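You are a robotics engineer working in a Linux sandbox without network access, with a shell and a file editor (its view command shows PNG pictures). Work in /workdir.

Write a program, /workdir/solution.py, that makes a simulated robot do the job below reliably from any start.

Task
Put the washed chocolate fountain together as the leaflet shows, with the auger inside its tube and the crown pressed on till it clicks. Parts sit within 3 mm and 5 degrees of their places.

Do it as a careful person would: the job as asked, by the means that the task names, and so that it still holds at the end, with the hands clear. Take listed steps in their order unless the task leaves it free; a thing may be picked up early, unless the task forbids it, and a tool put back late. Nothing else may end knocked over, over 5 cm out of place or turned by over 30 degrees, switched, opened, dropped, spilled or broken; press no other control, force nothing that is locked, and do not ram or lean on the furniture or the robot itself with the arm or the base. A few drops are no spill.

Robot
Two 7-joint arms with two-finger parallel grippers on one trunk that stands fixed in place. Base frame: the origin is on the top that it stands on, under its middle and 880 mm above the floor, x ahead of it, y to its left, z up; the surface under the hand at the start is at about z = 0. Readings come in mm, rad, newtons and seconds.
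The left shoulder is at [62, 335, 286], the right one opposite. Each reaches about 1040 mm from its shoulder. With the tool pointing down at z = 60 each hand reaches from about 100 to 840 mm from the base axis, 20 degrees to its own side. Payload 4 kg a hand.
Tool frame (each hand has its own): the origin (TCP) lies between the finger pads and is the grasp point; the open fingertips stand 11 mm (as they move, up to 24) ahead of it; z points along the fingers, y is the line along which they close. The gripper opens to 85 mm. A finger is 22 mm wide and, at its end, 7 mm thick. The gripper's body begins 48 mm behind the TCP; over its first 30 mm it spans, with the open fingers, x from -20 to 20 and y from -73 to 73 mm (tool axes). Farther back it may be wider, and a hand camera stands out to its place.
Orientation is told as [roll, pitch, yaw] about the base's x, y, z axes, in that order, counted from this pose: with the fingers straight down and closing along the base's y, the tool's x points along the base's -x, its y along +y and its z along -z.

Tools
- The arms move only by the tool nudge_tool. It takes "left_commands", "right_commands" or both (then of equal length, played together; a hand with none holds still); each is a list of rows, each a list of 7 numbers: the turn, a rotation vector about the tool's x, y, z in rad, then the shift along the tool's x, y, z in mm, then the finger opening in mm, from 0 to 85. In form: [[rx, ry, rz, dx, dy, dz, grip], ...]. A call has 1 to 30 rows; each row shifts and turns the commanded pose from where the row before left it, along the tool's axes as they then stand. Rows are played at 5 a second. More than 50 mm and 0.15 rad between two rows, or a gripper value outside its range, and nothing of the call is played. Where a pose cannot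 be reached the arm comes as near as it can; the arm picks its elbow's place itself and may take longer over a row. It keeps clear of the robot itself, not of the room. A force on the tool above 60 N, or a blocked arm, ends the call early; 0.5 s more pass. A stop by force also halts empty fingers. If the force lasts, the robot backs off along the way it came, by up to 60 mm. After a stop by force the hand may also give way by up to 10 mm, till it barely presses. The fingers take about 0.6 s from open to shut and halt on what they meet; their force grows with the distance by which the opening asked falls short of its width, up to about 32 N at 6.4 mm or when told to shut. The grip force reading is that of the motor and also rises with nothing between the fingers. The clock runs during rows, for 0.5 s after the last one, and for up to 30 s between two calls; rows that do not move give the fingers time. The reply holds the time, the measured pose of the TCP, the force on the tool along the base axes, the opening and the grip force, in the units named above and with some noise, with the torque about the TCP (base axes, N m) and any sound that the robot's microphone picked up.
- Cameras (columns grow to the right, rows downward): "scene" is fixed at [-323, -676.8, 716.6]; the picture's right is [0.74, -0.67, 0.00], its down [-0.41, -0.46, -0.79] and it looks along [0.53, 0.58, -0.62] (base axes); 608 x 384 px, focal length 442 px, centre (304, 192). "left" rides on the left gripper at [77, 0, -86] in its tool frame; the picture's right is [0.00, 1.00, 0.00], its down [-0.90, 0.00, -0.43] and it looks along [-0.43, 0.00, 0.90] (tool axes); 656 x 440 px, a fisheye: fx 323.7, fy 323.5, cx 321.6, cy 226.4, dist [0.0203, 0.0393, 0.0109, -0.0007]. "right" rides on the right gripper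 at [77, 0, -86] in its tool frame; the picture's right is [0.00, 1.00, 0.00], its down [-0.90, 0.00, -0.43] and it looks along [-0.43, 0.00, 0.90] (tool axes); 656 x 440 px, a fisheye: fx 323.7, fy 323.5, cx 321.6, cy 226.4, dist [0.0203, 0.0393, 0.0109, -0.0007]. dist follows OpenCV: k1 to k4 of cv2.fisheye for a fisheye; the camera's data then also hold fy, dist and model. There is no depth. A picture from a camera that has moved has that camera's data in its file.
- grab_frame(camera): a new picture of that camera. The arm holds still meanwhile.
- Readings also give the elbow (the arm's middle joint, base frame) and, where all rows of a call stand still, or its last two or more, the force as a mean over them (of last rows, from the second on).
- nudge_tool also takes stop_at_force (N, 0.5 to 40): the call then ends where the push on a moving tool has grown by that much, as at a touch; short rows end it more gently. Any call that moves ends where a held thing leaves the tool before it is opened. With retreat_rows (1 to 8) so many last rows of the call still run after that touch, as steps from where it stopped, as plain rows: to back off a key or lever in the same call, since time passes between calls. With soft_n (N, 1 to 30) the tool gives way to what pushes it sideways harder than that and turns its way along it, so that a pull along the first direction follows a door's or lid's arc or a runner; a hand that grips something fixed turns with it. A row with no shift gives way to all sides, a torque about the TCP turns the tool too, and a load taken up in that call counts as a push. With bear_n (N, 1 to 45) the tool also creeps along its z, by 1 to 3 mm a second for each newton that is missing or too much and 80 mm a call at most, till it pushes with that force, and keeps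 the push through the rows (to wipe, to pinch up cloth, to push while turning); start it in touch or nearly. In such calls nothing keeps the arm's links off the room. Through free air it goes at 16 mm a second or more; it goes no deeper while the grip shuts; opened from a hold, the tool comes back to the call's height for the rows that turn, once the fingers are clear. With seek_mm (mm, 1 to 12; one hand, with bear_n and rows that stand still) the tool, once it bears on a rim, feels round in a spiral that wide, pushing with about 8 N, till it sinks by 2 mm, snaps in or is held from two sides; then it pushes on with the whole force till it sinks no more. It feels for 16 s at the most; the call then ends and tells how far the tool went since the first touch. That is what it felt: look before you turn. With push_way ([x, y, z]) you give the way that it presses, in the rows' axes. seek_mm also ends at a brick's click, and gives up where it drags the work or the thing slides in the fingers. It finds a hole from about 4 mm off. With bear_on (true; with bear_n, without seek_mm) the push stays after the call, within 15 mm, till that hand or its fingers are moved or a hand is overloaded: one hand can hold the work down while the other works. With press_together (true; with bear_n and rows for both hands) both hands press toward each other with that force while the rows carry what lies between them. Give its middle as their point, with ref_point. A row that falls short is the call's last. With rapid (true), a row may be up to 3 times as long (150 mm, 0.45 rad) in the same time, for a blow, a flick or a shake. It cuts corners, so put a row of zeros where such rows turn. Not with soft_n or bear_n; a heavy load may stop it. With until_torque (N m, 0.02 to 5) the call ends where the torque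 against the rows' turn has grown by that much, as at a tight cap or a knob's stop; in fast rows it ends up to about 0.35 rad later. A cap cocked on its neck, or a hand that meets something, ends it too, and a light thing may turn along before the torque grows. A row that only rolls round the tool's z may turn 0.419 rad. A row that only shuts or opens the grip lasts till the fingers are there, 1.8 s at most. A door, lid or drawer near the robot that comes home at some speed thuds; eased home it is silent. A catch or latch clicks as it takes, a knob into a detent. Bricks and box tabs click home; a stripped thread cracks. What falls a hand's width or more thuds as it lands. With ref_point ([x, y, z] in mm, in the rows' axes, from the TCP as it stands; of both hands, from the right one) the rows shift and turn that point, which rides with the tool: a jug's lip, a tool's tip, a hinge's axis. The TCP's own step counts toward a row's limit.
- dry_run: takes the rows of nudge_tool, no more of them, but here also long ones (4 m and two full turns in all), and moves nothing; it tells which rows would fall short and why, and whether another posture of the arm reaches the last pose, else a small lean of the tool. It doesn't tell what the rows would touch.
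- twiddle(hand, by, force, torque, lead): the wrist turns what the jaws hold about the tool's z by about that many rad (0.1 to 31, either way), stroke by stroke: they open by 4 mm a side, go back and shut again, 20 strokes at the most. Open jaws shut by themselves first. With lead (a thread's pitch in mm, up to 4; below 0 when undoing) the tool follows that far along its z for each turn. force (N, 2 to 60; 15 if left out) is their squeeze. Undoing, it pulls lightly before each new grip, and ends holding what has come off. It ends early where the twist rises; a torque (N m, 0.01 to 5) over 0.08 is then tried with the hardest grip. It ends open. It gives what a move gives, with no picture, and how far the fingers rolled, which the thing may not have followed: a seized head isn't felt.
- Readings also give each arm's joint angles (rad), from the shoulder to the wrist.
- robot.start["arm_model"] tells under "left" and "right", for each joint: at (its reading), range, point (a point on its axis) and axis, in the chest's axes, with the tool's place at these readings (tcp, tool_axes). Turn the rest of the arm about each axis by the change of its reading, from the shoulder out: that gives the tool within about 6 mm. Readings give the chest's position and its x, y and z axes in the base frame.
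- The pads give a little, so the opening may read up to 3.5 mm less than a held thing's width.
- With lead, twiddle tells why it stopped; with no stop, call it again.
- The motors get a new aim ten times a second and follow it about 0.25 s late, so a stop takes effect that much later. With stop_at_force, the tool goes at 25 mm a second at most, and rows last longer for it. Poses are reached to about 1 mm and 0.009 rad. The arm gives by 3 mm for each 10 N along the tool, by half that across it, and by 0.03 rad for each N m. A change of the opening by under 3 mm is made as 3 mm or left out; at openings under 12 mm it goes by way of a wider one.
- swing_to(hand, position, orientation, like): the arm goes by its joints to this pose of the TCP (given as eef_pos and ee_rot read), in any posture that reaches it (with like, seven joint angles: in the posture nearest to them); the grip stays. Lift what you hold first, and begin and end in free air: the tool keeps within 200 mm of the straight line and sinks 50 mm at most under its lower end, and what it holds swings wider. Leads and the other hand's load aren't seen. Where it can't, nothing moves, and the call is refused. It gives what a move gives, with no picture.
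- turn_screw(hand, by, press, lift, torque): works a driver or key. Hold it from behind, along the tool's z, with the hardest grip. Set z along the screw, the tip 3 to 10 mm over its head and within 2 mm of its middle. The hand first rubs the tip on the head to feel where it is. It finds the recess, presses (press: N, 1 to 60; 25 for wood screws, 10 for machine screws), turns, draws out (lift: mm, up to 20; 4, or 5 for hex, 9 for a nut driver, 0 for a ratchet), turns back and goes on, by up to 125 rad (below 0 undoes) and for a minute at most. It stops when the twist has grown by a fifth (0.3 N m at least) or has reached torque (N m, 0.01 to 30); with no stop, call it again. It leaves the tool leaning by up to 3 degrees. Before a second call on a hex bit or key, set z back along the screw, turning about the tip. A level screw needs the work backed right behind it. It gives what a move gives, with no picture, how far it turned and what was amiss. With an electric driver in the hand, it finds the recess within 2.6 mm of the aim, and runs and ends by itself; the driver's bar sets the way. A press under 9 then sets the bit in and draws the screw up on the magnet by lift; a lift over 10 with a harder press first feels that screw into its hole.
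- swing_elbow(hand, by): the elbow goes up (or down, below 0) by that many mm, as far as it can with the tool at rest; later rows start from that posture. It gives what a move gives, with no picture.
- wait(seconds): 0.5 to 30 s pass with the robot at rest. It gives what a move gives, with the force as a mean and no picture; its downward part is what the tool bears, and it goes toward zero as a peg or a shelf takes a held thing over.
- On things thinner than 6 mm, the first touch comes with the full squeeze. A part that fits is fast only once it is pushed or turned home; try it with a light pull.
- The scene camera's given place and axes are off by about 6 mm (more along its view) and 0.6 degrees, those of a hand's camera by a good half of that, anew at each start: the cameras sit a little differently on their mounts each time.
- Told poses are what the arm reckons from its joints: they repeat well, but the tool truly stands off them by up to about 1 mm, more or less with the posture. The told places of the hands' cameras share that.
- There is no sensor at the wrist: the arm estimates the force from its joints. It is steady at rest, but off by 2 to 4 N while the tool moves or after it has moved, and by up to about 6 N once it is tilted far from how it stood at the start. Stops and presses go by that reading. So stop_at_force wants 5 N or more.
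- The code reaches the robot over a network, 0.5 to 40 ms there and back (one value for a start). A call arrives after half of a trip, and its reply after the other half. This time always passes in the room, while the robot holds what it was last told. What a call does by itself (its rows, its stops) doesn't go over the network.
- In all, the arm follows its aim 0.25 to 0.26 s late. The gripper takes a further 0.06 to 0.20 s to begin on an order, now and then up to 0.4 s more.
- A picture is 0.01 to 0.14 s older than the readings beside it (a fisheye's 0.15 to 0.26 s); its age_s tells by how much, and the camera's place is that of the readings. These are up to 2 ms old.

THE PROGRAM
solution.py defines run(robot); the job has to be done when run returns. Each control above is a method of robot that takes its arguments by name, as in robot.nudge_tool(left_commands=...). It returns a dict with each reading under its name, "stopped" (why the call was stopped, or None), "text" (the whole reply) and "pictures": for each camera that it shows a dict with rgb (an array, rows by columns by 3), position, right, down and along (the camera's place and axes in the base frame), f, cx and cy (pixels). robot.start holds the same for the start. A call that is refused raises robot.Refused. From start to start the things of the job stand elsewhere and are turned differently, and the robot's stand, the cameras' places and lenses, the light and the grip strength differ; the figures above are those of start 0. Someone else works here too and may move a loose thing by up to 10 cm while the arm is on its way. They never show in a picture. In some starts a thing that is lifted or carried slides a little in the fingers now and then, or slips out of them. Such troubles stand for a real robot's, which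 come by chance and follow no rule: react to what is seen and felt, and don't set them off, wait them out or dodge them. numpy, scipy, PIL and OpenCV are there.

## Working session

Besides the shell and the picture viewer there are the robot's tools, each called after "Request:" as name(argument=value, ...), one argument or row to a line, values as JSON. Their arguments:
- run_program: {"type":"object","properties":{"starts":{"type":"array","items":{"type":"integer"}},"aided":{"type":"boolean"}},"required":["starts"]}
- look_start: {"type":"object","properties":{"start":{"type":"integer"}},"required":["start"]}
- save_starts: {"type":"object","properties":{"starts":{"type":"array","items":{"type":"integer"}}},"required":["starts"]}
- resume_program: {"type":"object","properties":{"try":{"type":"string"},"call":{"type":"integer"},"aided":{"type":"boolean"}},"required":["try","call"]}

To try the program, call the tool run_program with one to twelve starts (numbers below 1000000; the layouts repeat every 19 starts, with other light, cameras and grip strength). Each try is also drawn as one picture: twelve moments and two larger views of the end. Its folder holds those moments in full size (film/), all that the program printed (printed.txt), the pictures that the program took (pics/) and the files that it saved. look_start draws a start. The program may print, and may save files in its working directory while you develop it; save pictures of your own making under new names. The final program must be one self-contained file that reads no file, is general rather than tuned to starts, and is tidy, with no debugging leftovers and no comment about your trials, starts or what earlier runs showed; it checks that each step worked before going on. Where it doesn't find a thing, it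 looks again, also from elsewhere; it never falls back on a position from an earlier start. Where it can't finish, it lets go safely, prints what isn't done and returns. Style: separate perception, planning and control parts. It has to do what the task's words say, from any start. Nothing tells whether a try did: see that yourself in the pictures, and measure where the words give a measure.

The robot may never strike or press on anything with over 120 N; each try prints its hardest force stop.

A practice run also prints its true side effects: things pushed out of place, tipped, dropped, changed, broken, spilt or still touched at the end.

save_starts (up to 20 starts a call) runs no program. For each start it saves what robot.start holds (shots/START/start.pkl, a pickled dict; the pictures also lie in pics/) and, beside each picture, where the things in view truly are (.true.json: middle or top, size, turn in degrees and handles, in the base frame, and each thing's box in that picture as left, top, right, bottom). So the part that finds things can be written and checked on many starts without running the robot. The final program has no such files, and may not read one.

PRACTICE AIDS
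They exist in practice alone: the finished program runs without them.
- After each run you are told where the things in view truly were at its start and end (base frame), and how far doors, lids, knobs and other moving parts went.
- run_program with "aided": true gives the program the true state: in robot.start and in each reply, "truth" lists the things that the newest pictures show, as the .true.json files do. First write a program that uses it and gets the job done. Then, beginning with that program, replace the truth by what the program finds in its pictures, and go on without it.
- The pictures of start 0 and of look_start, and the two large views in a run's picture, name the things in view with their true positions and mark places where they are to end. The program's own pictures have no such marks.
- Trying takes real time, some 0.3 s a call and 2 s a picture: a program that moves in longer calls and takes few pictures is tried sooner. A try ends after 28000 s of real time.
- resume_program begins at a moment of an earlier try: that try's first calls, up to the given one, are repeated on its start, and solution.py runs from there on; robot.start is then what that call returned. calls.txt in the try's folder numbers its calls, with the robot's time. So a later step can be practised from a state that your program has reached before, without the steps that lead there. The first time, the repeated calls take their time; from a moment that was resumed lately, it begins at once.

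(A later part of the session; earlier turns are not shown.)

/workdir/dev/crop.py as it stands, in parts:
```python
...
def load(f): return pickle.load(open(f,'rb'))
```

View /workdir/v/s84.png

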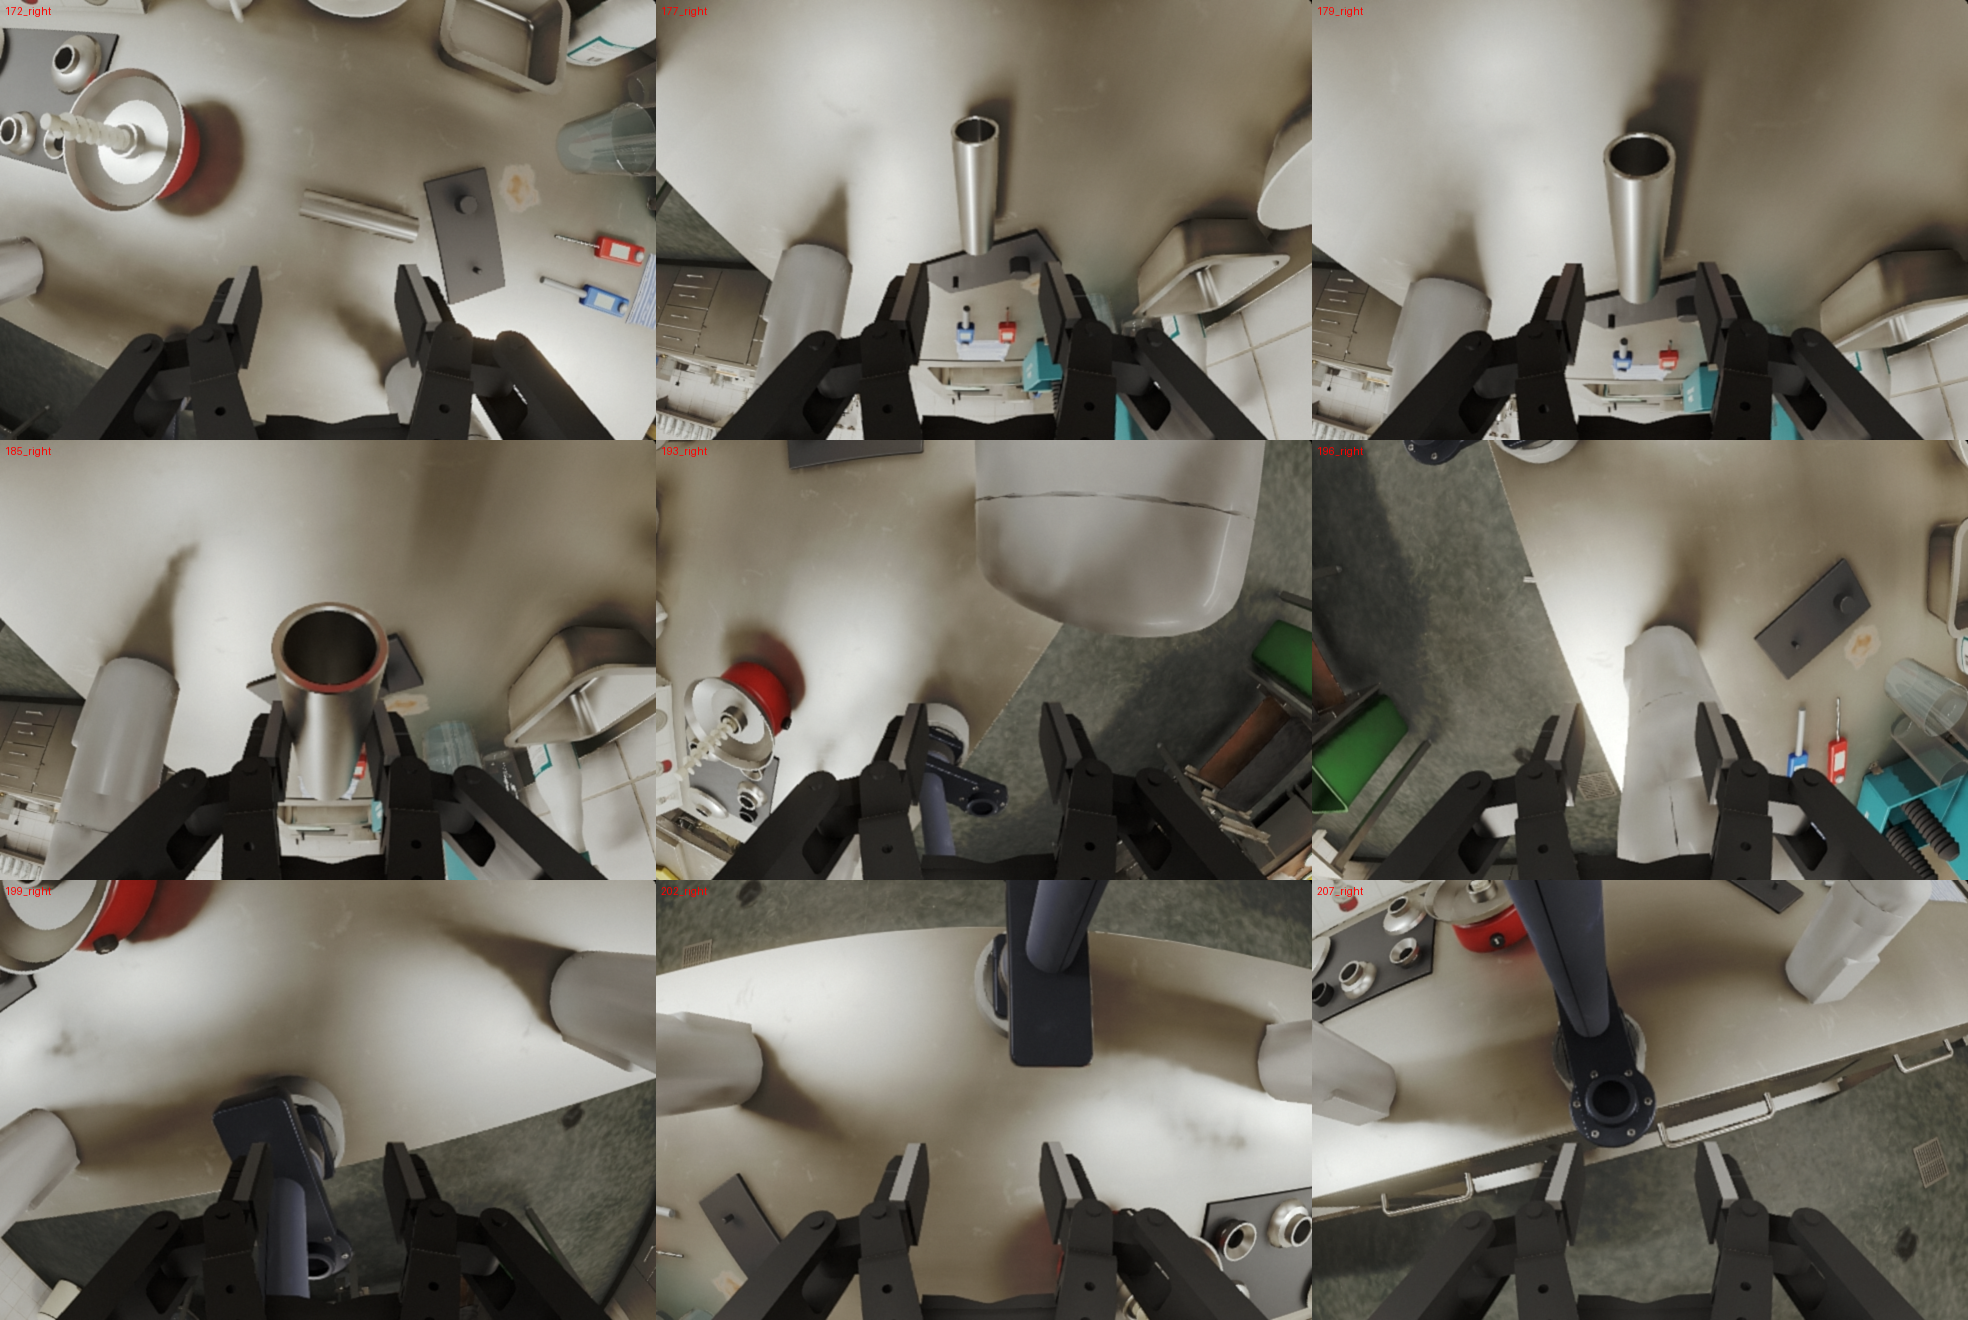

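```bash
cd /workdir && cat build.sh && cat src/40_kin.py | sed -n 130,306p && ./build.sh && python3 - <<'E'
import json
for n in ['172','177','179','185','193','196','199','202','207']:
    d=json.load(open(f'runs/028_start84/pics/{n}_right.json'))
    print(n,[round(v) for v in d['position']],[round(v,2) for v in d['along']])
E
```

```text
#!/bin/sh
# lib.py: all with notes; solution.py: debug build, or with "final" the clean one
cd /workdir; cat src/*.py > lib.py
if [ "$1" = final ]; then grep -v '#dbg$' lib.py > solution.py; else cat lib.py dev/dbg.py $1 > solution.py; fi
printf '\ndef note(*a): pass\n' >> lib.py
    return norm(points - a - share[..., None] * way)


def box_distance(points, low, high):
    return norm(points - np.clip(points, low, high))


def way_through(nodes, clear):
    """A short way from the first node to the second, by links that pass the test `clear`; or None."""
    lengths = norm(nodes[:, None] - nodes)
    costs = 0.3 + lengths + 0.6 * lengths ** 2
    for _ in range(120):
        following = dijkstra(costs, indices=1, return_predecessors=True)[1]
        if following[0] < 0:
            break
        path = [0]
        while path[-1] != 1:
            path.append(following[path[-1]])
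        path = np.array(path)
        blocked = np.flatnonzero(~clear(nodes[path[:-1]], nodes[path[1:]]))
        if not len(blocked):
            way = [0]
            while way[-1] < len(path) - 1:
                ahead = clear(nodes[path[way[-1:]]], nodes[path[way[-1] + 1:]])
                way.append(way[-1] + 1 + max(np.flatnonzero(ahead), default=0))
            return list(nodes[path[way[1:]]])
        for a, b in zip(path[blocked], path[blocked + 1]):
            alike = np.outer(lengths[a] < 0.3 * lengths[a, b], lengths[b] < 0.3 * lengths[a, b])
            costs += 2.0 * (alike | alike.T)
            costs[a, b] = costs[b, a] = np.inf
    return None


@dataclass
class Room:
    """What one arm has to keep clear of: furniture, the robot itself and the parts."""

    # Boxes, by two corners, as near as they may be: the wall shelf, and tall things at the back and far right.
    SHELF = np.array([[345, -np.inf, 510], [np.inf, np.inf, np.inf]])
    TALL = np.array([[[515, -np.inf, 0], [np.inf, -300, 280]], [[375, -np.inf, 0], [np.inf, -790, 310]]])
    LEAFLET_FOOT, LEAFLET_SLOPE = 425.0, 0.57      # the leaflet leans back from here, at the nearest
    LEVERS = np.array([550, 550, 450, 450, 300, 300, 100])  # about how far the hand moves for a rad of each joint
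    CROWDED_FROM = 340.0                             # crockery may stand on the counter behind this
    ABOVE_FLAT, ABOVE_LOW, ABOVE_ALL = 32.0, 90.0, 155.0    # over boards; low parts; anything loose

    chain: Chain
    bodies: list
    other_arm: np.ndarray                            # balls that cover it
    floor: float                                     # how high the hand keeps on its ways

    @property
    def travel_height(self):
        return self.floor + 18

    def lift_height(self, point):
        """How high a hand at this point has to rise before it may travel."""
        below = [body for body in self.bodies if norm((body.middle - point)[:2]) < 75]
        return max([self.floor, *(body.top[2] for body in below)]) + 18

    def without(self, *shapes):
        return replace(self, bodies=[body for body in self.bodies if body.shape not in shapes])

    def down_to(self, q, balls):
        """The room, its floor lowered if need be to let the hand be in these postures."""
        z, radii = np.moveaxis(placed_balls(balls, *self.chain.forward(q)[:2])[..., 2:], -1, 0)
        return replace(self, floor=min(self.floor, (z - radii).min() - 16))

    def headroom(self, q, balls):
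        """The least distance from the wall shelf of the arm and of these balls on its tool."""
        tcp, tool, points, _ = self.chain.forward(q)
        every = np.concatenate([placed_balls(balls, tcp, tool), arm_balls(points)], axis=-2)
        return (box_distance(every[..., :3], *self.SHELF) - every[..., 3]).min(axis=-1)

    def gap(self, q, balls, floor=None):
        """The least clearance of the arm and of these balls on its tool."""
        tcp, tool, points, _ = self.chain.forward(q)
        on_tool = placed_balls(balls, tcp, tool)
        every = np.concatenate([on_tool, arm_balls(points)], axis=-2)
        centres, (x, _, z, radii) = every[..., :3], np.moveaxis(every, -1, 0)
        fixed = [z - (self.floor if floor is None else floor),
                 *(box_distance(centres, *box) for box in (self.SHELF, *self.TALL)),
                 (self.LEAFLET_FOOT + self.LEAFLET_SLOPE * z - x) / np.hypot(1, self.LEAFLET_SLOPE),
                 rod_distance(centres, (0, 0, 0), (0, 0, 100)) - 85,
                 rod_distance(centres, (0, 0, 100), (-200, 0, 1000)) - 40,
                 *(body.distance(centres) for body in self.bodies)]
        gaps = [(np.minimum.reduce(fixed) - radii).min(axis=-1)]
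        shoulder = self.chain.shoulder
        for a, b in ((shoulder * [1, 1, 0], shoulder), (shoulder * [1, -1, 0], shoulder * [1, -1, 1]),
                     (shoulder, points[..., 3, None, :])):
            gaps.append((rod_distance(on_tool[..., :3], a, b) - 55 - on_tool[..., 3]).min(axis=-1))
        for *centre, radius in self.other_arm:
            gaps.append((norm(centres - centre) - radii).min(axis=-1) - radius - 15)
        return np.minimum.reduce(gaps)

    def crowding(self, q, balls):
        """How far the hand reaches, low down, into the crowded back of the counter."""
        x, _, z, radii = np.moveaxis(placed_balls(balls, *self.chain.forward(q)[:2]), -1, 0)
        return np.maximum(np.minimum(x + radii - self.CROWDED_FROM, self.ABOVE_ALL + radii - z), 0).max(axis=-1)

    def passable(self, start, goal, balls, haste=10.0):
        """A test for the postures on a way: well clear of all, but for a stretch from an end that is not.

        There the clearance has to grow by `haste` mm for each rad that the joints move.
        """
        ends = np.array([start, goal])
        gaps, crowdings = self.gap(ends, balls) - 3, self.crowding(ends, balls) + 8

        def test(q):
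            gained = haste * np.maximum(norm(q[..., None, :] - ends) - 0.3, 0)
            least = np.minimum((gaps + gained).min(axis=-1), 15)
            most = np.maximum((crowdings - 2 * gained).max(axis=-1), 8)
            return (self.gap(q, balls) > least) & (self.crowding(q, balls) < most)
        return test

    def waypoints(self, start, goal, balls, spacing):
        """Free postures, no nearer to each other than the spacing, that a way might lead through."""
        random = np.random.default_rng(0)
        places = random.uniform([140, -620, self.floor + 40], [330, 620, 400], (160, 3))
        tools = tool_axes(heading(random.uniform(0, 2 * np.pi, 160)), UP, random.uniform(0, 0.9, 160))
        between = start + (goal - start) * np.clip(random.uniform(-0.2, 1.2, (1500, 1)), 0, 1)
        between += random.normal(0, 1, (1500, 7)) * random.choice([1, 2.5, 4.5], (1500, 1)) * (0.1 + spacing / 6)
        q = np.vstack([self.chain.postures(places, tools)[1], between[self.chain.strain(between) < np.inf]])
        q = q[(self.gap(q, balls) > 24) & (self.crowding(q, balls) < 1) & (self.chain.forward(q)[1][:, 2, 2] < -0.1)]
        q = q[np.argsort((norm(q - start) + norm(q - goal)) * random.uniform(1, 1.5, len(q)))]
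        return q[~np.tril(norm(q[:, None] - q) < spacing, -1).any(axis=1)][:350]

    def route(self, start, goal, balls):
        """Postures that lead by straight joint moves from start to goal, or None."""
        def clear(passable, a, b):
            shares = np.linspace(0, 1, 3 + int((np.abs(b - a) @ self.LEVERS).max() / 55))[1:-1, None, None]
            return passable(a + (b - a) * shares).all(axis=0)

        for spacing, haste in ((0.25, 40.0), (0.45, 20.0), (0.7, 10.0)):
            test = partial(clear, self.passable(start, goal, balls, haste))
            if test(start[None], goal[None])[0]:
                return [goal]
            way = way_through(np.vstack([start, goal, self.waypoints(start, goal, balls, spacing)]), test)
            if way:
                return way
        return None

    def glide(self, start, goal, balls):
        """The tool poses of a joint move, if the arm can follow them safely by itself; else None."""
        count = 1 + int(max(norm(goal - start), np.abs(goal - start).sum() / 2) / 0.11)
        poses = list(zip(*self.chain.forward(np.linspace(start, goal, count + 1)[1:])[:2]))
        path = [start]
        for pose in poses:
            path.append(self.chain.follow(path[-1], *pose, rounds=3)[0])
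        path = np.array(path)
        steady = np.abs(path[-1] - goal).max() < 0.45 and np.abs(np.diff(path, axis=0)).max() < 0.2
        safe = (self.chain.strain(path[1:]) < 2.5).all() and self.passable(start, goal, balls)(path).all()
        return poses if steady and safe else None


def steps_between(a, b, length=25.0, angle=0.13):
    """Poses from a to b (each a batch of TCPs and tool axes), straight and evenly turning."""
    twist = turn_vector(transposed(a[1]) @ b[1])
    count = max(1, int(np.ceil(max(norm(b[0] - a[0]).max() / length, norm(twist).max() / angle))))
    return [(a[0] + (b[0] - a[0]) * k / count, a[1] @ turn(twist * k / count)) for k in range(1, count + 1)]


def rehearse(chain, q, poses):
    """Play straight moves through the poses from postures q.  Gives each leg's postures, and a cost."""
    now, legs, worst, travel = chain.forward(q)[:2], [], np.zeros(len(q)), np.zeros(len(q))
    for pose in poses:
        leg = []
        for step in steps_between(now, pose, 30.0, 0.2):
            before = q
            q, miss = chain.follow(q, *step)
            travel += norm(q - before)
            lost = (miss > 12) | (np.abs(q - before).max(axis=1) > 0.55)
            worst = np.where(lost, np.inf, np.maximum(worst, chain.strain(q)))
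            leg.append(q)
        legs.append(np.array(leg))
        now = pose
    return legs, worst + 0.15 * travel

172 [286, -131, 400] [-0.09, -0.03, -1.0]
177 [274, 25, 188] [0.0, -0.82, -0.57]
179 [270, -12, 122] [0.0, -0.82, -0.57]
185 [271, -42, 178] [0.0, -0.82, -0.57]
193 [88, -291, 393] [-0.21, 0.37, -0.9]
196 [69, -150, 393] [-0.11, -0.42, -0.9]
199 [142, -71, 283] [-0.42, 0.11, -0.9]
202 [78, -43, 303] [0.1, -0.0, -0.99]
207 [-148, -2, 348] [0.24, -0.07, -0.97]
```

Request:
run_program(
  starts=[84,73,87,71],
  aided=true,
)

```text
start 84: the program ran to its end; ended at 652 s after 365 calls; force stops 0; side effects: none; picture: runs/029_start84/film.png
truly, at the start (base frame, mm): fountain motor base middle [292.0, 107.0, 40.0], turned -87.0 degrees; fountain bowl middle [346.0, -95.0, 16.0], turned 0.0 degrees; fountain auger middle [243.0, -353.0, 76.0], turned -61.0 degrees; fountain tube middle [366.0, -436.0, 16.0], turned 25.0 degrees; spacer collar middle [275.0, 450.0, 18.0], turned -147.0 degrees; large fountain tier middle [391.0, 518.0, 22.0], turned -77.0 degrees; middle fountain tier middle [391.0, 281.0, 23.0], turned -90.0 degrees; small fountain tier middle [271.0, 366.0, 23.0], turned -90.0 degrees; fountain crown middle [271.0, 261.0, 20.0], turned -90.0 degrees; beaker middle [457.0, -478.0, 55.0], turned -63.0 degrees; highball glass middle [480.0, -590.0, 73.0], turned -90.0 degrees; fountain peg board middle [282.0, -331.0, 14.0], turned -61.0 degrees; spray bottle trigger middle [633.0, -494.0, 225.0], turned to -0.0 degrees (shut 0.0, open 20.0); probe thermometer middle [327.0, -573.0, 9.0], turned -86.0 degrees; spray bottle middle [620.0, -460.0, 135.0], turned 110.0 degrees; hardness meter middle [247.0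, -573.0, 9.0], turned -93.0 degrees
truly, at the end (base frame, mm): fountain motor base middle [292.0, 107.0, 40.0], turned -87.0 degrees; fountain bowl middle [292.0, 107.0, 71.0], turned 42.0 degrees; fountain auger middle [292.0, 107.0, 127.0], turned 51.0 degrees; fountain tube middle [292.0, 108.0, 130.0], turned 105.0 degrees; spacer collar middle [291.0, 108.0, 89.0], turned -45.0 degrees; large fountain tier middle [292.0, 108.0, 114.0], turned -30.0 degrees; middle fountain tier middle [292.0, 109.0, 144.0], turned -106.0 degrees; small fountain tier middle [292.0, 108.0, 174.0], turned 179.0 degrees; fountain crown middle [292.0, 108.0, 203.0], turned -99.0 degrees; hardness meter power button middle [243.0, -654.0, 22.0], slid to -0.0 (shut 0.0, open 4.0); hardness meter middle [247.0, -573.0, 9.0], turned -93.0 degrees; probe thermometer power button middle [332.0, -654.0, 22.0], slid to -0.0 (shut 0.0, open 4.0); probe thermometer middle [327.0, -573.0, 9.0], turned -86.0 degrees; highball glass middle [480.0, -590.0, 73.0], turned -90.0 degrees; wiping cloth middle [281.0, -821.0, 1.0], its own corners [[216.0, -706.0, 1.0], [212.0, -926.0, 2.0], [224.0, -932.0, 3.0], [220.0, -712.0, 3.0]], 53% lying open; beaker middle [457.0, -478.0, 55.0], turned -63.0 degrees
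truly, parts that move: spray bottle trigger turns from 0 (shut) to 20 (open) degrees: -0 at the start, -0 to -0 on the way, -0 at the end; hardness meter power button slides from 0 (shut) to 4 (open) mm: -0 at the start, -0 to -0 on the way, -0 at the end; probe thermometer power button slides from 0 (shut) to 4 (open) mm: -0 at the start, -0 to -0 on the way, -0 at the end; spoon drawer slides from 0 (shut) to 368 (open) mm: 0 at the start, 0 to 0 on the way, 0 at the end; fork drawer slides from 0 (shut) to 368 (open) mm: 0 at the start, 0 to 0 on the way, 0 at the end
The fountain is put together.

start 73: the program ran to its end; ended at 643 s after 394 calls; force stops 0; side effects: none; picture: runs/029_start73/film.png
truly, at the start (base frame, mm): fountain motor base middle [277.0, 34.0, 40.0], turned -94.0 degrees; fountain bowl middle [294.0, -193.0, 16.0], turned 128.0 degrees; fountain auger middle [279.0, -404.0, 76.0], turned -91.0 degrees; fountain tube middle [343.0, -539.0, 17.0], turned 178.0 degrees; spacer collar middle [233.0, 427.0, 18.0], turned 45.0 degrees; large fountain tier middle [370.0, 370.0, 23.0], turned -89.0 degrees; middle fountain tier middle [386.0, 210.0, 23.0], turned -89.0 degrees; small fountain tier middle [246.0, 299.0, 23.0], turned 102.0 degrees; fountain crown middle [266.0, 188.0, 20.0], turned -89.0 degrees; fountain peg board middle [324.0, -404.0, 14.0], turned -91.0 degrees; beaker middle [450.0, -560.0, 55.0], turned -90.0 degrees; small shallow steel pan middle [560.0, -400.0, 33.0], turned -90.0 degrees; fountain tier board middle [329.0, 294.0, 4.0], turned -89.0 degrees; spray bottle trigger middle [633.0, -594.0, 225.0], turned to -0.0 degrees (shut 0.0, open 20.0); spray bottle middle [620.0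, -560.0, 135.0], turned 110.0 degrees; highball glass middle [480.0, -690.0, 73.0], turned -90.0 degrees
truly, at the end (base frame, mm): fountain motor base middle [277.0, 34.0, 40.0], turned -94.0 degrees; fountain bowl middle [276.0, 34.0, 71.0], turned -105.0 degrees; fountain auger middle [277.0, 34.0, 127.0], turned -75.0 degrees; fountain tube middle [276.0, 34.0, 130.0], turned 180.0 degrees; large fountain tier middle [276.0, 34.0, 114.0], turned -171.0 degrees; middle fountain tier middle [276.0, 34.0, 144.0], turned -164.0 degrees; small fountain tier middle [276.0, 34.0, 174.0], turned -14.0 degrees; fountain crown middle [276.0, 34.0, 203.0], turned -160.0 degrees; hardness meter middle [247.0, -673.0, 9.0], turned -93.0 degrees; hardness meter power button middle [243.0, -754.0, 22.0], slid to -0.0 (shut 0.0, open 4.0); probe thermometer middle [326.0, -672.0, 9.0], turned -90.0 degrees; probe thermometer power button middle [326.0, -754.0, 22.0], slid to -0.0 (shut 0.0, open 4.0); beaker middle [450.0, -560.0, 55.0], turned -90.0 degrees; highball glass middle [480.0, -690.0, 73.0], turned -90.0 degrees; fountain peg board middle [323.0, -404.0, 14.0], turned -91.0 degrees; spray bottle trigger middle [633.0, -594.0, 225.0], turned to -0.0 degrees (shut 0.0, open 20.0)
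truly, parts that move: spray bottle trigger turns from 0 (shut) to 20 (open) degrees: -0 at the start, -0 to -0 on the way, -0 at the end; hardness meter power button slides from 0 (shut) to 4 (open) mm: -0 at the start, -0 to -0 on the way, -0 at the end; probe thermometer power button slides from 0 (shut) to 4 (open) mm: -0 at the start, -0 to -0 on the way, -0 at the end; spoon drawer slides from 0 (shut) to 368 (open) mm: 0 at the start, 0 to 0 on the way, 0 at the end; fork drawer slides from 0 (shut) to 368 (open) mm: 0 at the start, 0 to 0 on the way, 0 at the end
Trouble: the bowl is not where it was
Trouble: the fingers did not close on the tube alone
The fountain is put together.

start 87: the program ran to its end; ended at 489 s after 296 calls; force stops 0; side effects: none; picture: runs/029_start87/film.png
truly, at the start (base frame, mm): fountain motor base middle [289.0, 15.0, 40.0], turned -95.0 degrees; fountain bowl middle [278.0, -168.0, 16.0], turned 86.0 degrees; fountain auger middle [302.0, -410.0, 76.0], turned -76.0 degrees; fountain tube middle [363.0, -534.0, 16.0], turned 12.0 degrees; spacer collar middle [225.0, 380.0, 17.0], turned -4.0 degrees; large fountain tier middle [382.0, 374.0, 23.0], turned -88.0 degrees; middle fountain tier middle [372.0, 186.0, 23.0], turned 179.0 degrees; small fountain tier middle [278.0, 295.0, 23.0], turned -88.0 degrees; fountain crown middle [243.0, 186.0, 20.0], turned -34.0 degrees; fountain peg board middle [345.0, -399.0, 14.0], turned -76.0 degrees; beaker middle [450.0, -560.0, 55.0], turned -90.0 degrees; fountain tier board middle [343.0, 297.0, 4.0], turned -88.0 degrees; small shallow steel pan middle [560.0, -400.0, 33.0], turned -90.0 degrees; spray bottle trigger middle [633.0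, -594.0, 225.0], turned to -0.0 degrees (shut 0.0, open 20.0); spray bottle middle [620.0, -560.0, 135.0], turned 110.0 degrees; highball glass middle [480.0, -690.0, 73.0], turned -90.0 degrees
truly, at the end (base frame, mm): fountain motor base middle [289.0, 15.0, 40.0], turned -95.0 degrees; fountain bowl middle [289.0, 15.0, 71.0], turned 143.0 degrees; fountain auger middle [289.0, 15.0, 127.0], turned -79.0 degrees; fountain tube middle [289.0, 15.0, 130.0], turned -78.0 degrees; large fountain tier middle [289.0, 15.0, 114.0], turned -166.0 degrees; middle fountain tier middle [288.0, 15.0, 144.0], turned 158.0 degrees; small fountain tier middle [289.0, 15.0, 174.0], turned 163.0 degrees; fountain crown middle [289.0, 15.0, 203.0], turned -90.0 degrees; hardness meter middle [247.0, -673.0, 9.0], turned -93.0 degrees; hardness meter power button middle [243.0, -754.0, 22.0], slid to -0.0 (shut 0.0, open 4.0); probe thermometer middle [327.0, -673.0, 9.0], turned -86.0 degrees; probe thermometer power button middle [332.0, -754.0, 22.0], slid to -0.0 (shut 0.0, open 4.0); beaker middle [450.0, -560.0, 55.0], turned -90.0 degrees; highball glass middle [480.0, -690.0, 73.0], turned -90.0 degrees; fountain peg board middle [345.0, -399.0, 14.0], turned -76.0 degrees; spray bottle trigger middle [633.0, -594.0, 225.0], turned to -0.0 degrees (shut 0.0, open 20.0)
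truly, parts that move: spray bottle trigger turns from 0 (shut) to 20 (open) degrees: -0 at the start, -0 to -0 on the way, -0 at the end; hardness meter power button slides from 0 (shut) to 4 (open) mm: -0 at the start, -0 to -0 on the way, -0 at the end; probe thermometer power button slides from 0 (shut) to 4 (open) mm: -0 at the start, -0 to -0 on the way, -0 at the end; spoon drawer slides from 0 (shut) to 368 (open) mm: 0 at the start, 0 to 0 on the way, 0 at the end; fork drawer slides from 0 (shut) to 368 (open) mm: 0 at the start, 0 to 0 on the way, 0 at the end
The fountain is put together.

start 71: the program ran to its end; ended at 542 s after 326 calls; force stops 0; side effects: none; picture: runs/029_start71/film.png
truly, at the start (base frame, mm): fountain motor base middle [346.0, -23.0, 40.0], turned 170.0 degrees; fountain bowl middle [290.0, -217.0, 16.0], turned 179.0 degrees; fountain auger middle [261.0, -444.0, 76.0], turned -89.0 degrees; fountain tube middle [324.0, -466.0, 79.0], turned -178.0 degrees; spacer collar middle [233.0, 432.0, 15.0], turned 85.0 degrees; large fountain tier middle [397.0, 358.0, 23.0], turned 102.0 degrees; middle fountain tier middle [400.0, 205.0, 23.0], turned -90.0 degrees; small fountain tier middle [228.0, 313.0, 22.0], turned 143.0 degrees; fountain crown middle [280.0, 185.0, 20.0], turned -90.0 degrees; fountain peg board middle [306.0, -443.0, 14.0], turned -89.0 degrees; beaker middle [450.0, -560.0, 55.0], turned -90.0 degrees; small shallow steel pan middle [560.0, -400.0, 33.0], turned -90.0 degrees; fountain tier board middle [345.0, 290.0, 4.0], turned -90.0 degrees; spray bottle trigger middle [633.0, -594.0, 225.0], turned to -0.0 degrees (shut 0.0, open 20.0); spray bottle middle [620.0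, -560.0, 135.0], turned 110.0 degrees; highball glass middle [480.0, -690.0, 73.0], turned -90.0 degrees
truly, at the end (base frame, mm): fountain motor base middle [347.0, -23.0, 40.0], turned 170.0 degrees; fountain bowl middle [347.0, -23.0, 71.0], turned -136.0 degrees; fountain auger middle [347.0, -23.0, 127.0], turned 17.0 degrees; fountain tube middle [347.0, -23.0, 130.0], turned -110.0 degrees; spacer collar middle [347.0, -24.0, 89.0], turned -27.0 degrees; large fountain tier middle [347.0, -24.0, 114.0], turned 29.0 degrees; middle fountain tier middle [347.0, -23.0, 144.0], turned -145.0 degrees; small fountain tier middle [347.0, -24.0, 174.0], turned 43.0 degrees; fountain crown middle [347.0, -23.0, 203.0], turned -148.0 degrees; hardness meter middle [247.0, -673.0, 9.0], turned -93.0 degrees; hardness meter power button middle [243.0, -754.0, 22.0], slid to -0.0 (shut 0.0, open 4.0); probe thermometer middle [327.0, -673.0, 9.0], turned -86.0 degrees; probe thermometer power button middle [332.0, -754.0, 22.0], slid to -0.0 (shut 0.0, open 4.0); beaker middle [450.0, -560.0, 55.0], turned -90.0 degrees; fountain peg board middle [306.0, -444.0, 14.0], turned -89.0 degrees; highball glass middle [480.0, -690.0, 73.0], turned -90.0 degrees
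truly, parts that move: spray bottle trigger turns from 0 (shut) to 20 (open) degrees: -0 at the start, -0 to -0 on the way, -0 at the end; hardness meter power button slides from 0 (shut) to 4 (open) mm: -0 at the start, -0 to -0 on the way, -0 at the end; probe thermometer power button slides from 0 (shut) to 4 (open) mm: -0 at the start, -0 to -0 on the way, -0 at the end; spoon drawer slides from 0 (shut) to 368 (open) mm: 0 at the start, 0 to 0 on the way, 0 at the end; fork drawer slides from 0 (shut) to 368 (open) mm: 0 at the start, 0 to 0 on the way, 0 at the end
Trouble: the left arm found no way to its aim
Trouble: the left arm found no way to its aim
The fountain is put together.
```

```bash
cd /workdir && cat dev/dbg.py | head -70; grep -n -B22 -A14 'TROUBLE the fingers' runs/029_start73/log.txt | cut -c1-260
```

```text
import pickle, traceback
np.set_printoptions(precision=1,suppress=True,linewidth=300)
_n=[0]; _log=open('log.txt','a'); _truth={}; _held={}; _now=[0.]; _w0=time.time()
_NAMES={BASE:'fountain motor base',BOWL:'fountain bowl',AUGER:'fountain auger',TUBE:'fountain tube',COLLAR:'spacer collar',LARGE:'large fountain tier',MIDDLE:'middle fountain tier',SMALL:'small fountain tier',CROWN:'fountain crown',BEAKER:'beaker'}
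def _fmt(a):
    if isinstance(a,Body):
        t=_truth.get(_NAMES.get(a.shape)); e=''
        if t: e=' err'+_fmt(a.middle-t['centre'])+(f" T{t['tilt']}" if t.get('tilt') else '')
        return f"<{a.shape.name[:3]} {a.score:.2f} {_fmt(a.middle)} t{np.degrees(a.tilt):.1f}{e}>"
    if isinstance(a,np.ndarray): return '['+','.join(f'{x:.1f}' for x in a.ravel())+']'
    if isinstance(a,float): return f'{a:.2f}'
    return str(a)
def note(*a):
    _log.write(f'{_now[0]:.0f} '+' '.join(map(_fmt,a))+'\n'); _log.flush()
_shoot=Hand.shoot
def _dshoot(self):
    s=_shoot(self); _n[0]+=1
    pickle.dump(dict(picture=s.picture,side=self.side,tcp=self.tcp,tool=self.tool,opening=self.opening,q=self.q,mount=self.mount.error.copy(),truth=self.reply.get('truth'),time=_now[0],load=self.load and (self.load.shape.name,self.load.foot,self.load.axis),scene=[(b.shape.name,b.foot,b.axis) for b in _scene[0].bodies] if _scene else []),open(f'shot{_n[0]:03d}.pkl','wb'))
    note(f'  shot {_n[0]} {self.side} wall {time.time()-_w0:.0f}')
    return s
Hand.shoot=_dshoot
_scene=[]
_sinit=Scene.__init__
def _dsinit(self): _sinit(self); _scene[:]=[self]
Scene.__init__=_dsinit
def notes(reply):
    return [l[:170] for l in reply['text'].split('\n') if not any(l.startswith(k) for k in ('left_','right_','chest','time_s','hardest press','stops so far')) and 'allow a turn' not in l and 'changed by as much' not in l]
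_read=Hand._read
def _dread(self,reply):
    _read(self,reply); _now[0]=reply.get('time_s',_now[0])
    for t in reply.get('truth') or ():
        o=_truth.get(t['name']); sc=_scene[0] if _scene else None
        if self.load: _held[_NAMES[self.load.shape]]=True
        if o and norm(np.array(o['centre'])-t['centre'])>4 and not _held.get(t['name']): note('  MOVED',t['name'],o['centre'],t['centre'],'T',o.get('tilt'),t.get('tilt'))
        if not (self.load and _NAMES[self.load.shape]==t['name']): _held[t['name']]=False
        _truth[t['name']]=t
    n=[l for l in notes(reply) if 'picture' not in l and l.strip() and l.strip()!='taken']
    if n: note('  !',n)
Hand._read=_dread
_swing=Hand.swing
def _dswing(self,goal):
    t=_now[0]; q=self.q
    try: _swing(self,goal)
    except Trouble as e: note('  swing trouble',e,'from',q,'to',goal); raise
    note(f'  swing {self.side} {np.abs(goal-q).max():.2f} rad {_now[0]-t:.1f}s')
Hand.swing=_dswing
_travel=Hand.travel
def _dtravel(self,room,goals):
    t=_now[0]; w=time.time(); q=self.q
    try: i=_travel(self,room,goals)
    except Trouble as e: note('  travel trouble',e,len(goals),'from',q); raise
    note(f'  travel {self.side} #{i} {np.abs(self.q-q).max():.2f} rad {_now[0]-t:.1f}s tcp',self.tcp,'q',self.q,'qerr',np.abs(self.q-goals[i]).max())
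    return i
Hand.travel=_dtravel
_run=run
def run(robot):
    try: _run(robot)
    except Exception: note('CRASH',traceback.format_exc()[-900:]); print('CRASH',traceback.format_exc().strip().split('\n')[-1][-90:])
    note('END wall',time.time()-_w0)
122-214 ease [0.2,-0.1,0.4] [0.2,-0.3,-0.1] False
123-216 feel [-0.0,-0.0,-9.4] -> [0.1,-0.3,-10.2] F [-2.0,-0.9,-1.1] False
124-217 feel [-0.0,-0.0,-5.2] -> [0.2,0.3,-5.0] F [-1.9,-1.1,-0.5] False
125-219 feel [-0.0,-0.0,-12.2] -> [-0.3,-0.1,-8.1] F [-1.1,-1.2,1.6] True
126-219 LOWERED auger step [0.0,0.0,0.0] foot [0.7,-0.1,0.1] lowest 0.00
127-224   travel right #0 0.71 rad 2.8s tcp [252.6,-259.5,293.1] q [0.4,-0.5,0.2,2.3,-0.1,1.0,0.6] qerr 0.19
128-224   shot 26 right wall 248
129-224 spots 16.30 [290.0,-225.0,0.0] [320.0,-270.0,0.0] [245.0,-195.0,0.0] [290.0,-165.0,0.0]
130-224 spots 65.00 [260.0,-210.0,0.0] [320.0,-240.0,0.0] [305.0,-180.0,0.0]
131-235   swing right 0.79 rad 2.8s
132-238   travel right #0 1.46 rad 7.4s tcp [305.8,-662.5,147.3] q [-1.0,0.7,0.3,1.6,-0.6,1.4,0.1] qerr 0.32
133-238 PICK tube right cost 2.45 lean 1.05 depth 36 toward [0.3,-0.0,-1.0]   
134-239   shot 27 right wall 262
135-239 seen <tub 0.56 [344.1,-536.2,16.3] t90.0 err[1.1,2.8,-0.7] T90> [0.3,3.8,-0.1]
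136-239 still 0.57 of 0.56
137-240   shot 28 right wall 264
138-240 seen <tub 0.63 [343.6,-536.2,16.3] t90.0 err[0.6,2.8,-0.7] T90> [-0.5,0.0,0.0]
139-240 still 0.65 of 0.63
140-245 feel [12.8,28.6,-48.0] -> [12.3,29.2,-48.2] F [-1.8,0.1,1.1] False
141-245 at grip [-0.5,0.5,0.3]
142-250   MOVED probe thermometer power button [331.0, -753.0, 22.0] [326.0, -753.0, 22.0] T None None
143-250 gripped 36.00 [-1.2,0.0,1.3] [-0.4,0.4,0.2]
144:252 TROUBLE the fingers did not close on the tube alone
145-254 SEARCH tube <tub 0.63 [343.6,-536.2,16.3] t90.0 err[0.6,2.8,-0.7] T90>
146-258   travel right #0 0.93 rad 4.0s tcp [242.8,-509.7,287.7] q [-0.9,-0.3,0.2,2.2,-0.2,1.0,0.9] qerr 0.20
147-258   shot 29 right wall 277
148-264   swing right 1.77 rad 6.3s
149-264   travel right #0 1.77 rad 6.3s tcp [270.5,-408.8,245.1] q [0.9,-0.3,1.0,2.2,0.3,1.1,2.0] qerr 0.01
150-264   shot 30 right wall 282
151-264 candidates <tub 0.58 [344.4,-539.5,16.4] t90.0 err[1.4,-0.5,-0.6] T90> <tub 0.23 [246.1,-730.3,17.1] t93.5 err[-96.9,-191.3,0.1] T90> <tub 0.08 [255.5,-366.7,71.0] t0.0 err[-87.5,172.3,54.0] T90>
152-269   travel right #0 0.51 rad 5.0s tcp [269.6,-267.8,292.9] q [0.8,-0.3,0.8,2.2,-0.1,1.2,1.5] qerr 0.06
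153-269   shot 31 right wall 289
154-269 spots 16.30 [290.0,-225.0,0.0] [245.0,-195.0,0.0] [320.0,-270.0,0.0] [290.0,-165.0,0.0]
155-269 spots 65.00 [275.0,-210.0,0.0] [335.0,-210.0,0.0] [230.0,-165.0,0.0]
156-282   swing right 1.07 rad 3.6s
157-286   swing right 0.99 rad 3.6s
158-286   travel right #0 1.99 rad 7.2s tcp [310.5,-614.0,146.0] q [-1.2,0.6,0.0,1.7,-0.4,1.3,-0.1] qerr 0.02
```

```bash
cd /workdir && grep -n -B14 -A6 'TROUBLE' runs/029_start71/log.txt | cut -c1-230
```

```text
76-148 still 0.49 of 0.54
77-152 feel [-0.8,-42.6,-37.7] -> [-0.8,-42.0,-36.6] F [-0.9,2.8,-0.3] False
78-152 at grip [0.4,0.0,-1.2]
79-154 gripped 23.50 [-0.6,1.0,0.6] [-0.9,-0.1,-0.2]
80-156   shot 19 left wall 202
81-156 load <aug 0.52 [262.9,-444.0,239.2] t0.4 err[0.9,0.0,-1.8]> change [-1.2,-1.4,-0.1] [0.1,-0.2,0.2]
82-156 CARRY aside [-117.3,-0.3,-136.6] 0.00 [1.2]
83-160   ! ["left hand out of reach, approached as far as the arm can: row 11 (row 11: the arm would meet the robot's body; short by 18.0 mm and 0.087 rad)"]
84-160   swing trouble the left arm refused a move: it found no way there; nothing moved from [1.8,0.9,1.1,1.3,1.7,-0.2,-2.8] to [1.7,0.7,0.4,1.4,1.6,0.7,-2.7]
85-160   swing trouble the left arm refused a move: it found no way there; nothing moved from [1.8,0.9,1.1,1.3,1.7,-0.2,-2.8] to [1.3,0.3,0.3,1.9,-1.1,0.4,-0.8]
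86-160   swing trouble the left arm refused a move: it found no way there; nothing moved from [1.8,0.9,1.1,1.3,1.7,-0.2,-2.8] to [1.4,0.3,0.0,1.8,0.9,0.5,-1.2]
87-160   swing trouble the left arm refused a move: it found no way there; nothing moved from [1.8,0.9,1.1,1.3,1.7,-0.2,-2.8] to [0.9,-0.3,-0.9,2.4,0.9,0.8,-1.8]
88-160   swing trouble the left arm refused a move: it found no way there; nothing moved from [1.8,0.9,1.1,1.3,1.7,-0.2,-2.8] to [1.2,0.1,-0.4,2.1,-1.3,-0.6,0.4]
89-160   travel trouble the left arm found no way to its aim 10 from [1.5,0.8,0.6,1.2,1.9,-0.7,-2.0]
90:160 TROUBLE the left arm found no way to its aim
91-162   shot 20 left wall 211
92-162 load <aug 0.60 [389.0,-460.6,312.9] t24.5 err[1.0,0.4,-3.1] T25> change [-0.6,1.1,0.6] [-0.0,-0.0,-0.0]
93-162 CARRY aside [-117.3,-0.3,-136.5] 0.00 [1.2]
94-162 CARRY aside [-135.2,119.6,-158.1] 0.48 [1.7]
95-162 CARRY aside [-156.4,-0.5,-182.0] 0.48 [2.6]
96-162 CARRY aside [-78.6,-208.1,-90.2] 0.48 [1.5]
97-162 CARRY aside [-135.7,-120.4,-157.2] 0.48 [1.7]
98-162   swing trouble the left arm refused a move: it found no way there; nothing moved from [1.8,0.9,1.1,1.3,1.7,-0.2,-2.8] to [1.6,0.6,0.1,1.3,0.9,1.5,-2.5]
99-162   swing trouble the left arm refused a move: it found no way there; nothing moved from [1.8,0.9,1.1,1.3,1.7,-0.2,-2.8] to [1.7,0.7,0.4,1.4,1.6,0.7,-2.7]
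100-162   swing trouble the left arm refused a move: it found no way there; nothing moved from [1.8,0.9,1.1,1.3,1.7,-0.2,-2.8] to [1.6,0.6,-0.3,1.3,1.1,1.5,-2.6]
101-162   swing trouble the left arm refused a move: it found no way there; nothing moved from [1.8,0.9,1.1,1.3,1.7,-0.2,-2.8] to [1.3,0.2,0.3,1.9,-1.1,0.4,-0.8]
102-162   swing trouble the left arm refused a move: it found no way there; nothing moved from [1.8,0.9,1.1,1.3,1.7,-0.2,-2.8] to [1.4,0.3,0.0,1.8,0.9,0.5,-1.2]
103-168   swing trouble the left arm refused a move: it found no way there; nothing moved from [1.8,0.6,0.7,1.3,1.7,-0.1,-1.9] to [2.2,0.4,1.0,1.8,0.1,0.4,-0.5]
104-168   travel trouble the left arm found no way to its aim 30 from [1.8,0.9,1.1,1.3,1.7,-0.2,-2.8]
105:168 TROUBLE the left arm found no way to its aim
106-181   travel left #0 1.66 rad 12.0s tcp [215.6,610.6,289.3] q [1.0,-0.8,1.2,1.9,0.7,1.6,-2.0] qerr 0.26
107-185   travel right #0 1.42 rad 4.7s tcp [245.7,-273.8,292.1] q [1.1,-0.5,0.2,2.3,0.4,1.2,-1.4] qerr 0.33
108-185   shot 21 right wall 235
109-185 spots 11.90 [290.0,-270.0,0.0] [230.0,-240.0,0.0] [290.0,-330.0,0.0] [290.0,-210.0,0.0]
110-185 spots 65.00 [260.0,-255.0,0.0] [305.0,-285.0,0.0] [260.0,-315.0,0.0]
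111-185   shot 22 left wall 237
```

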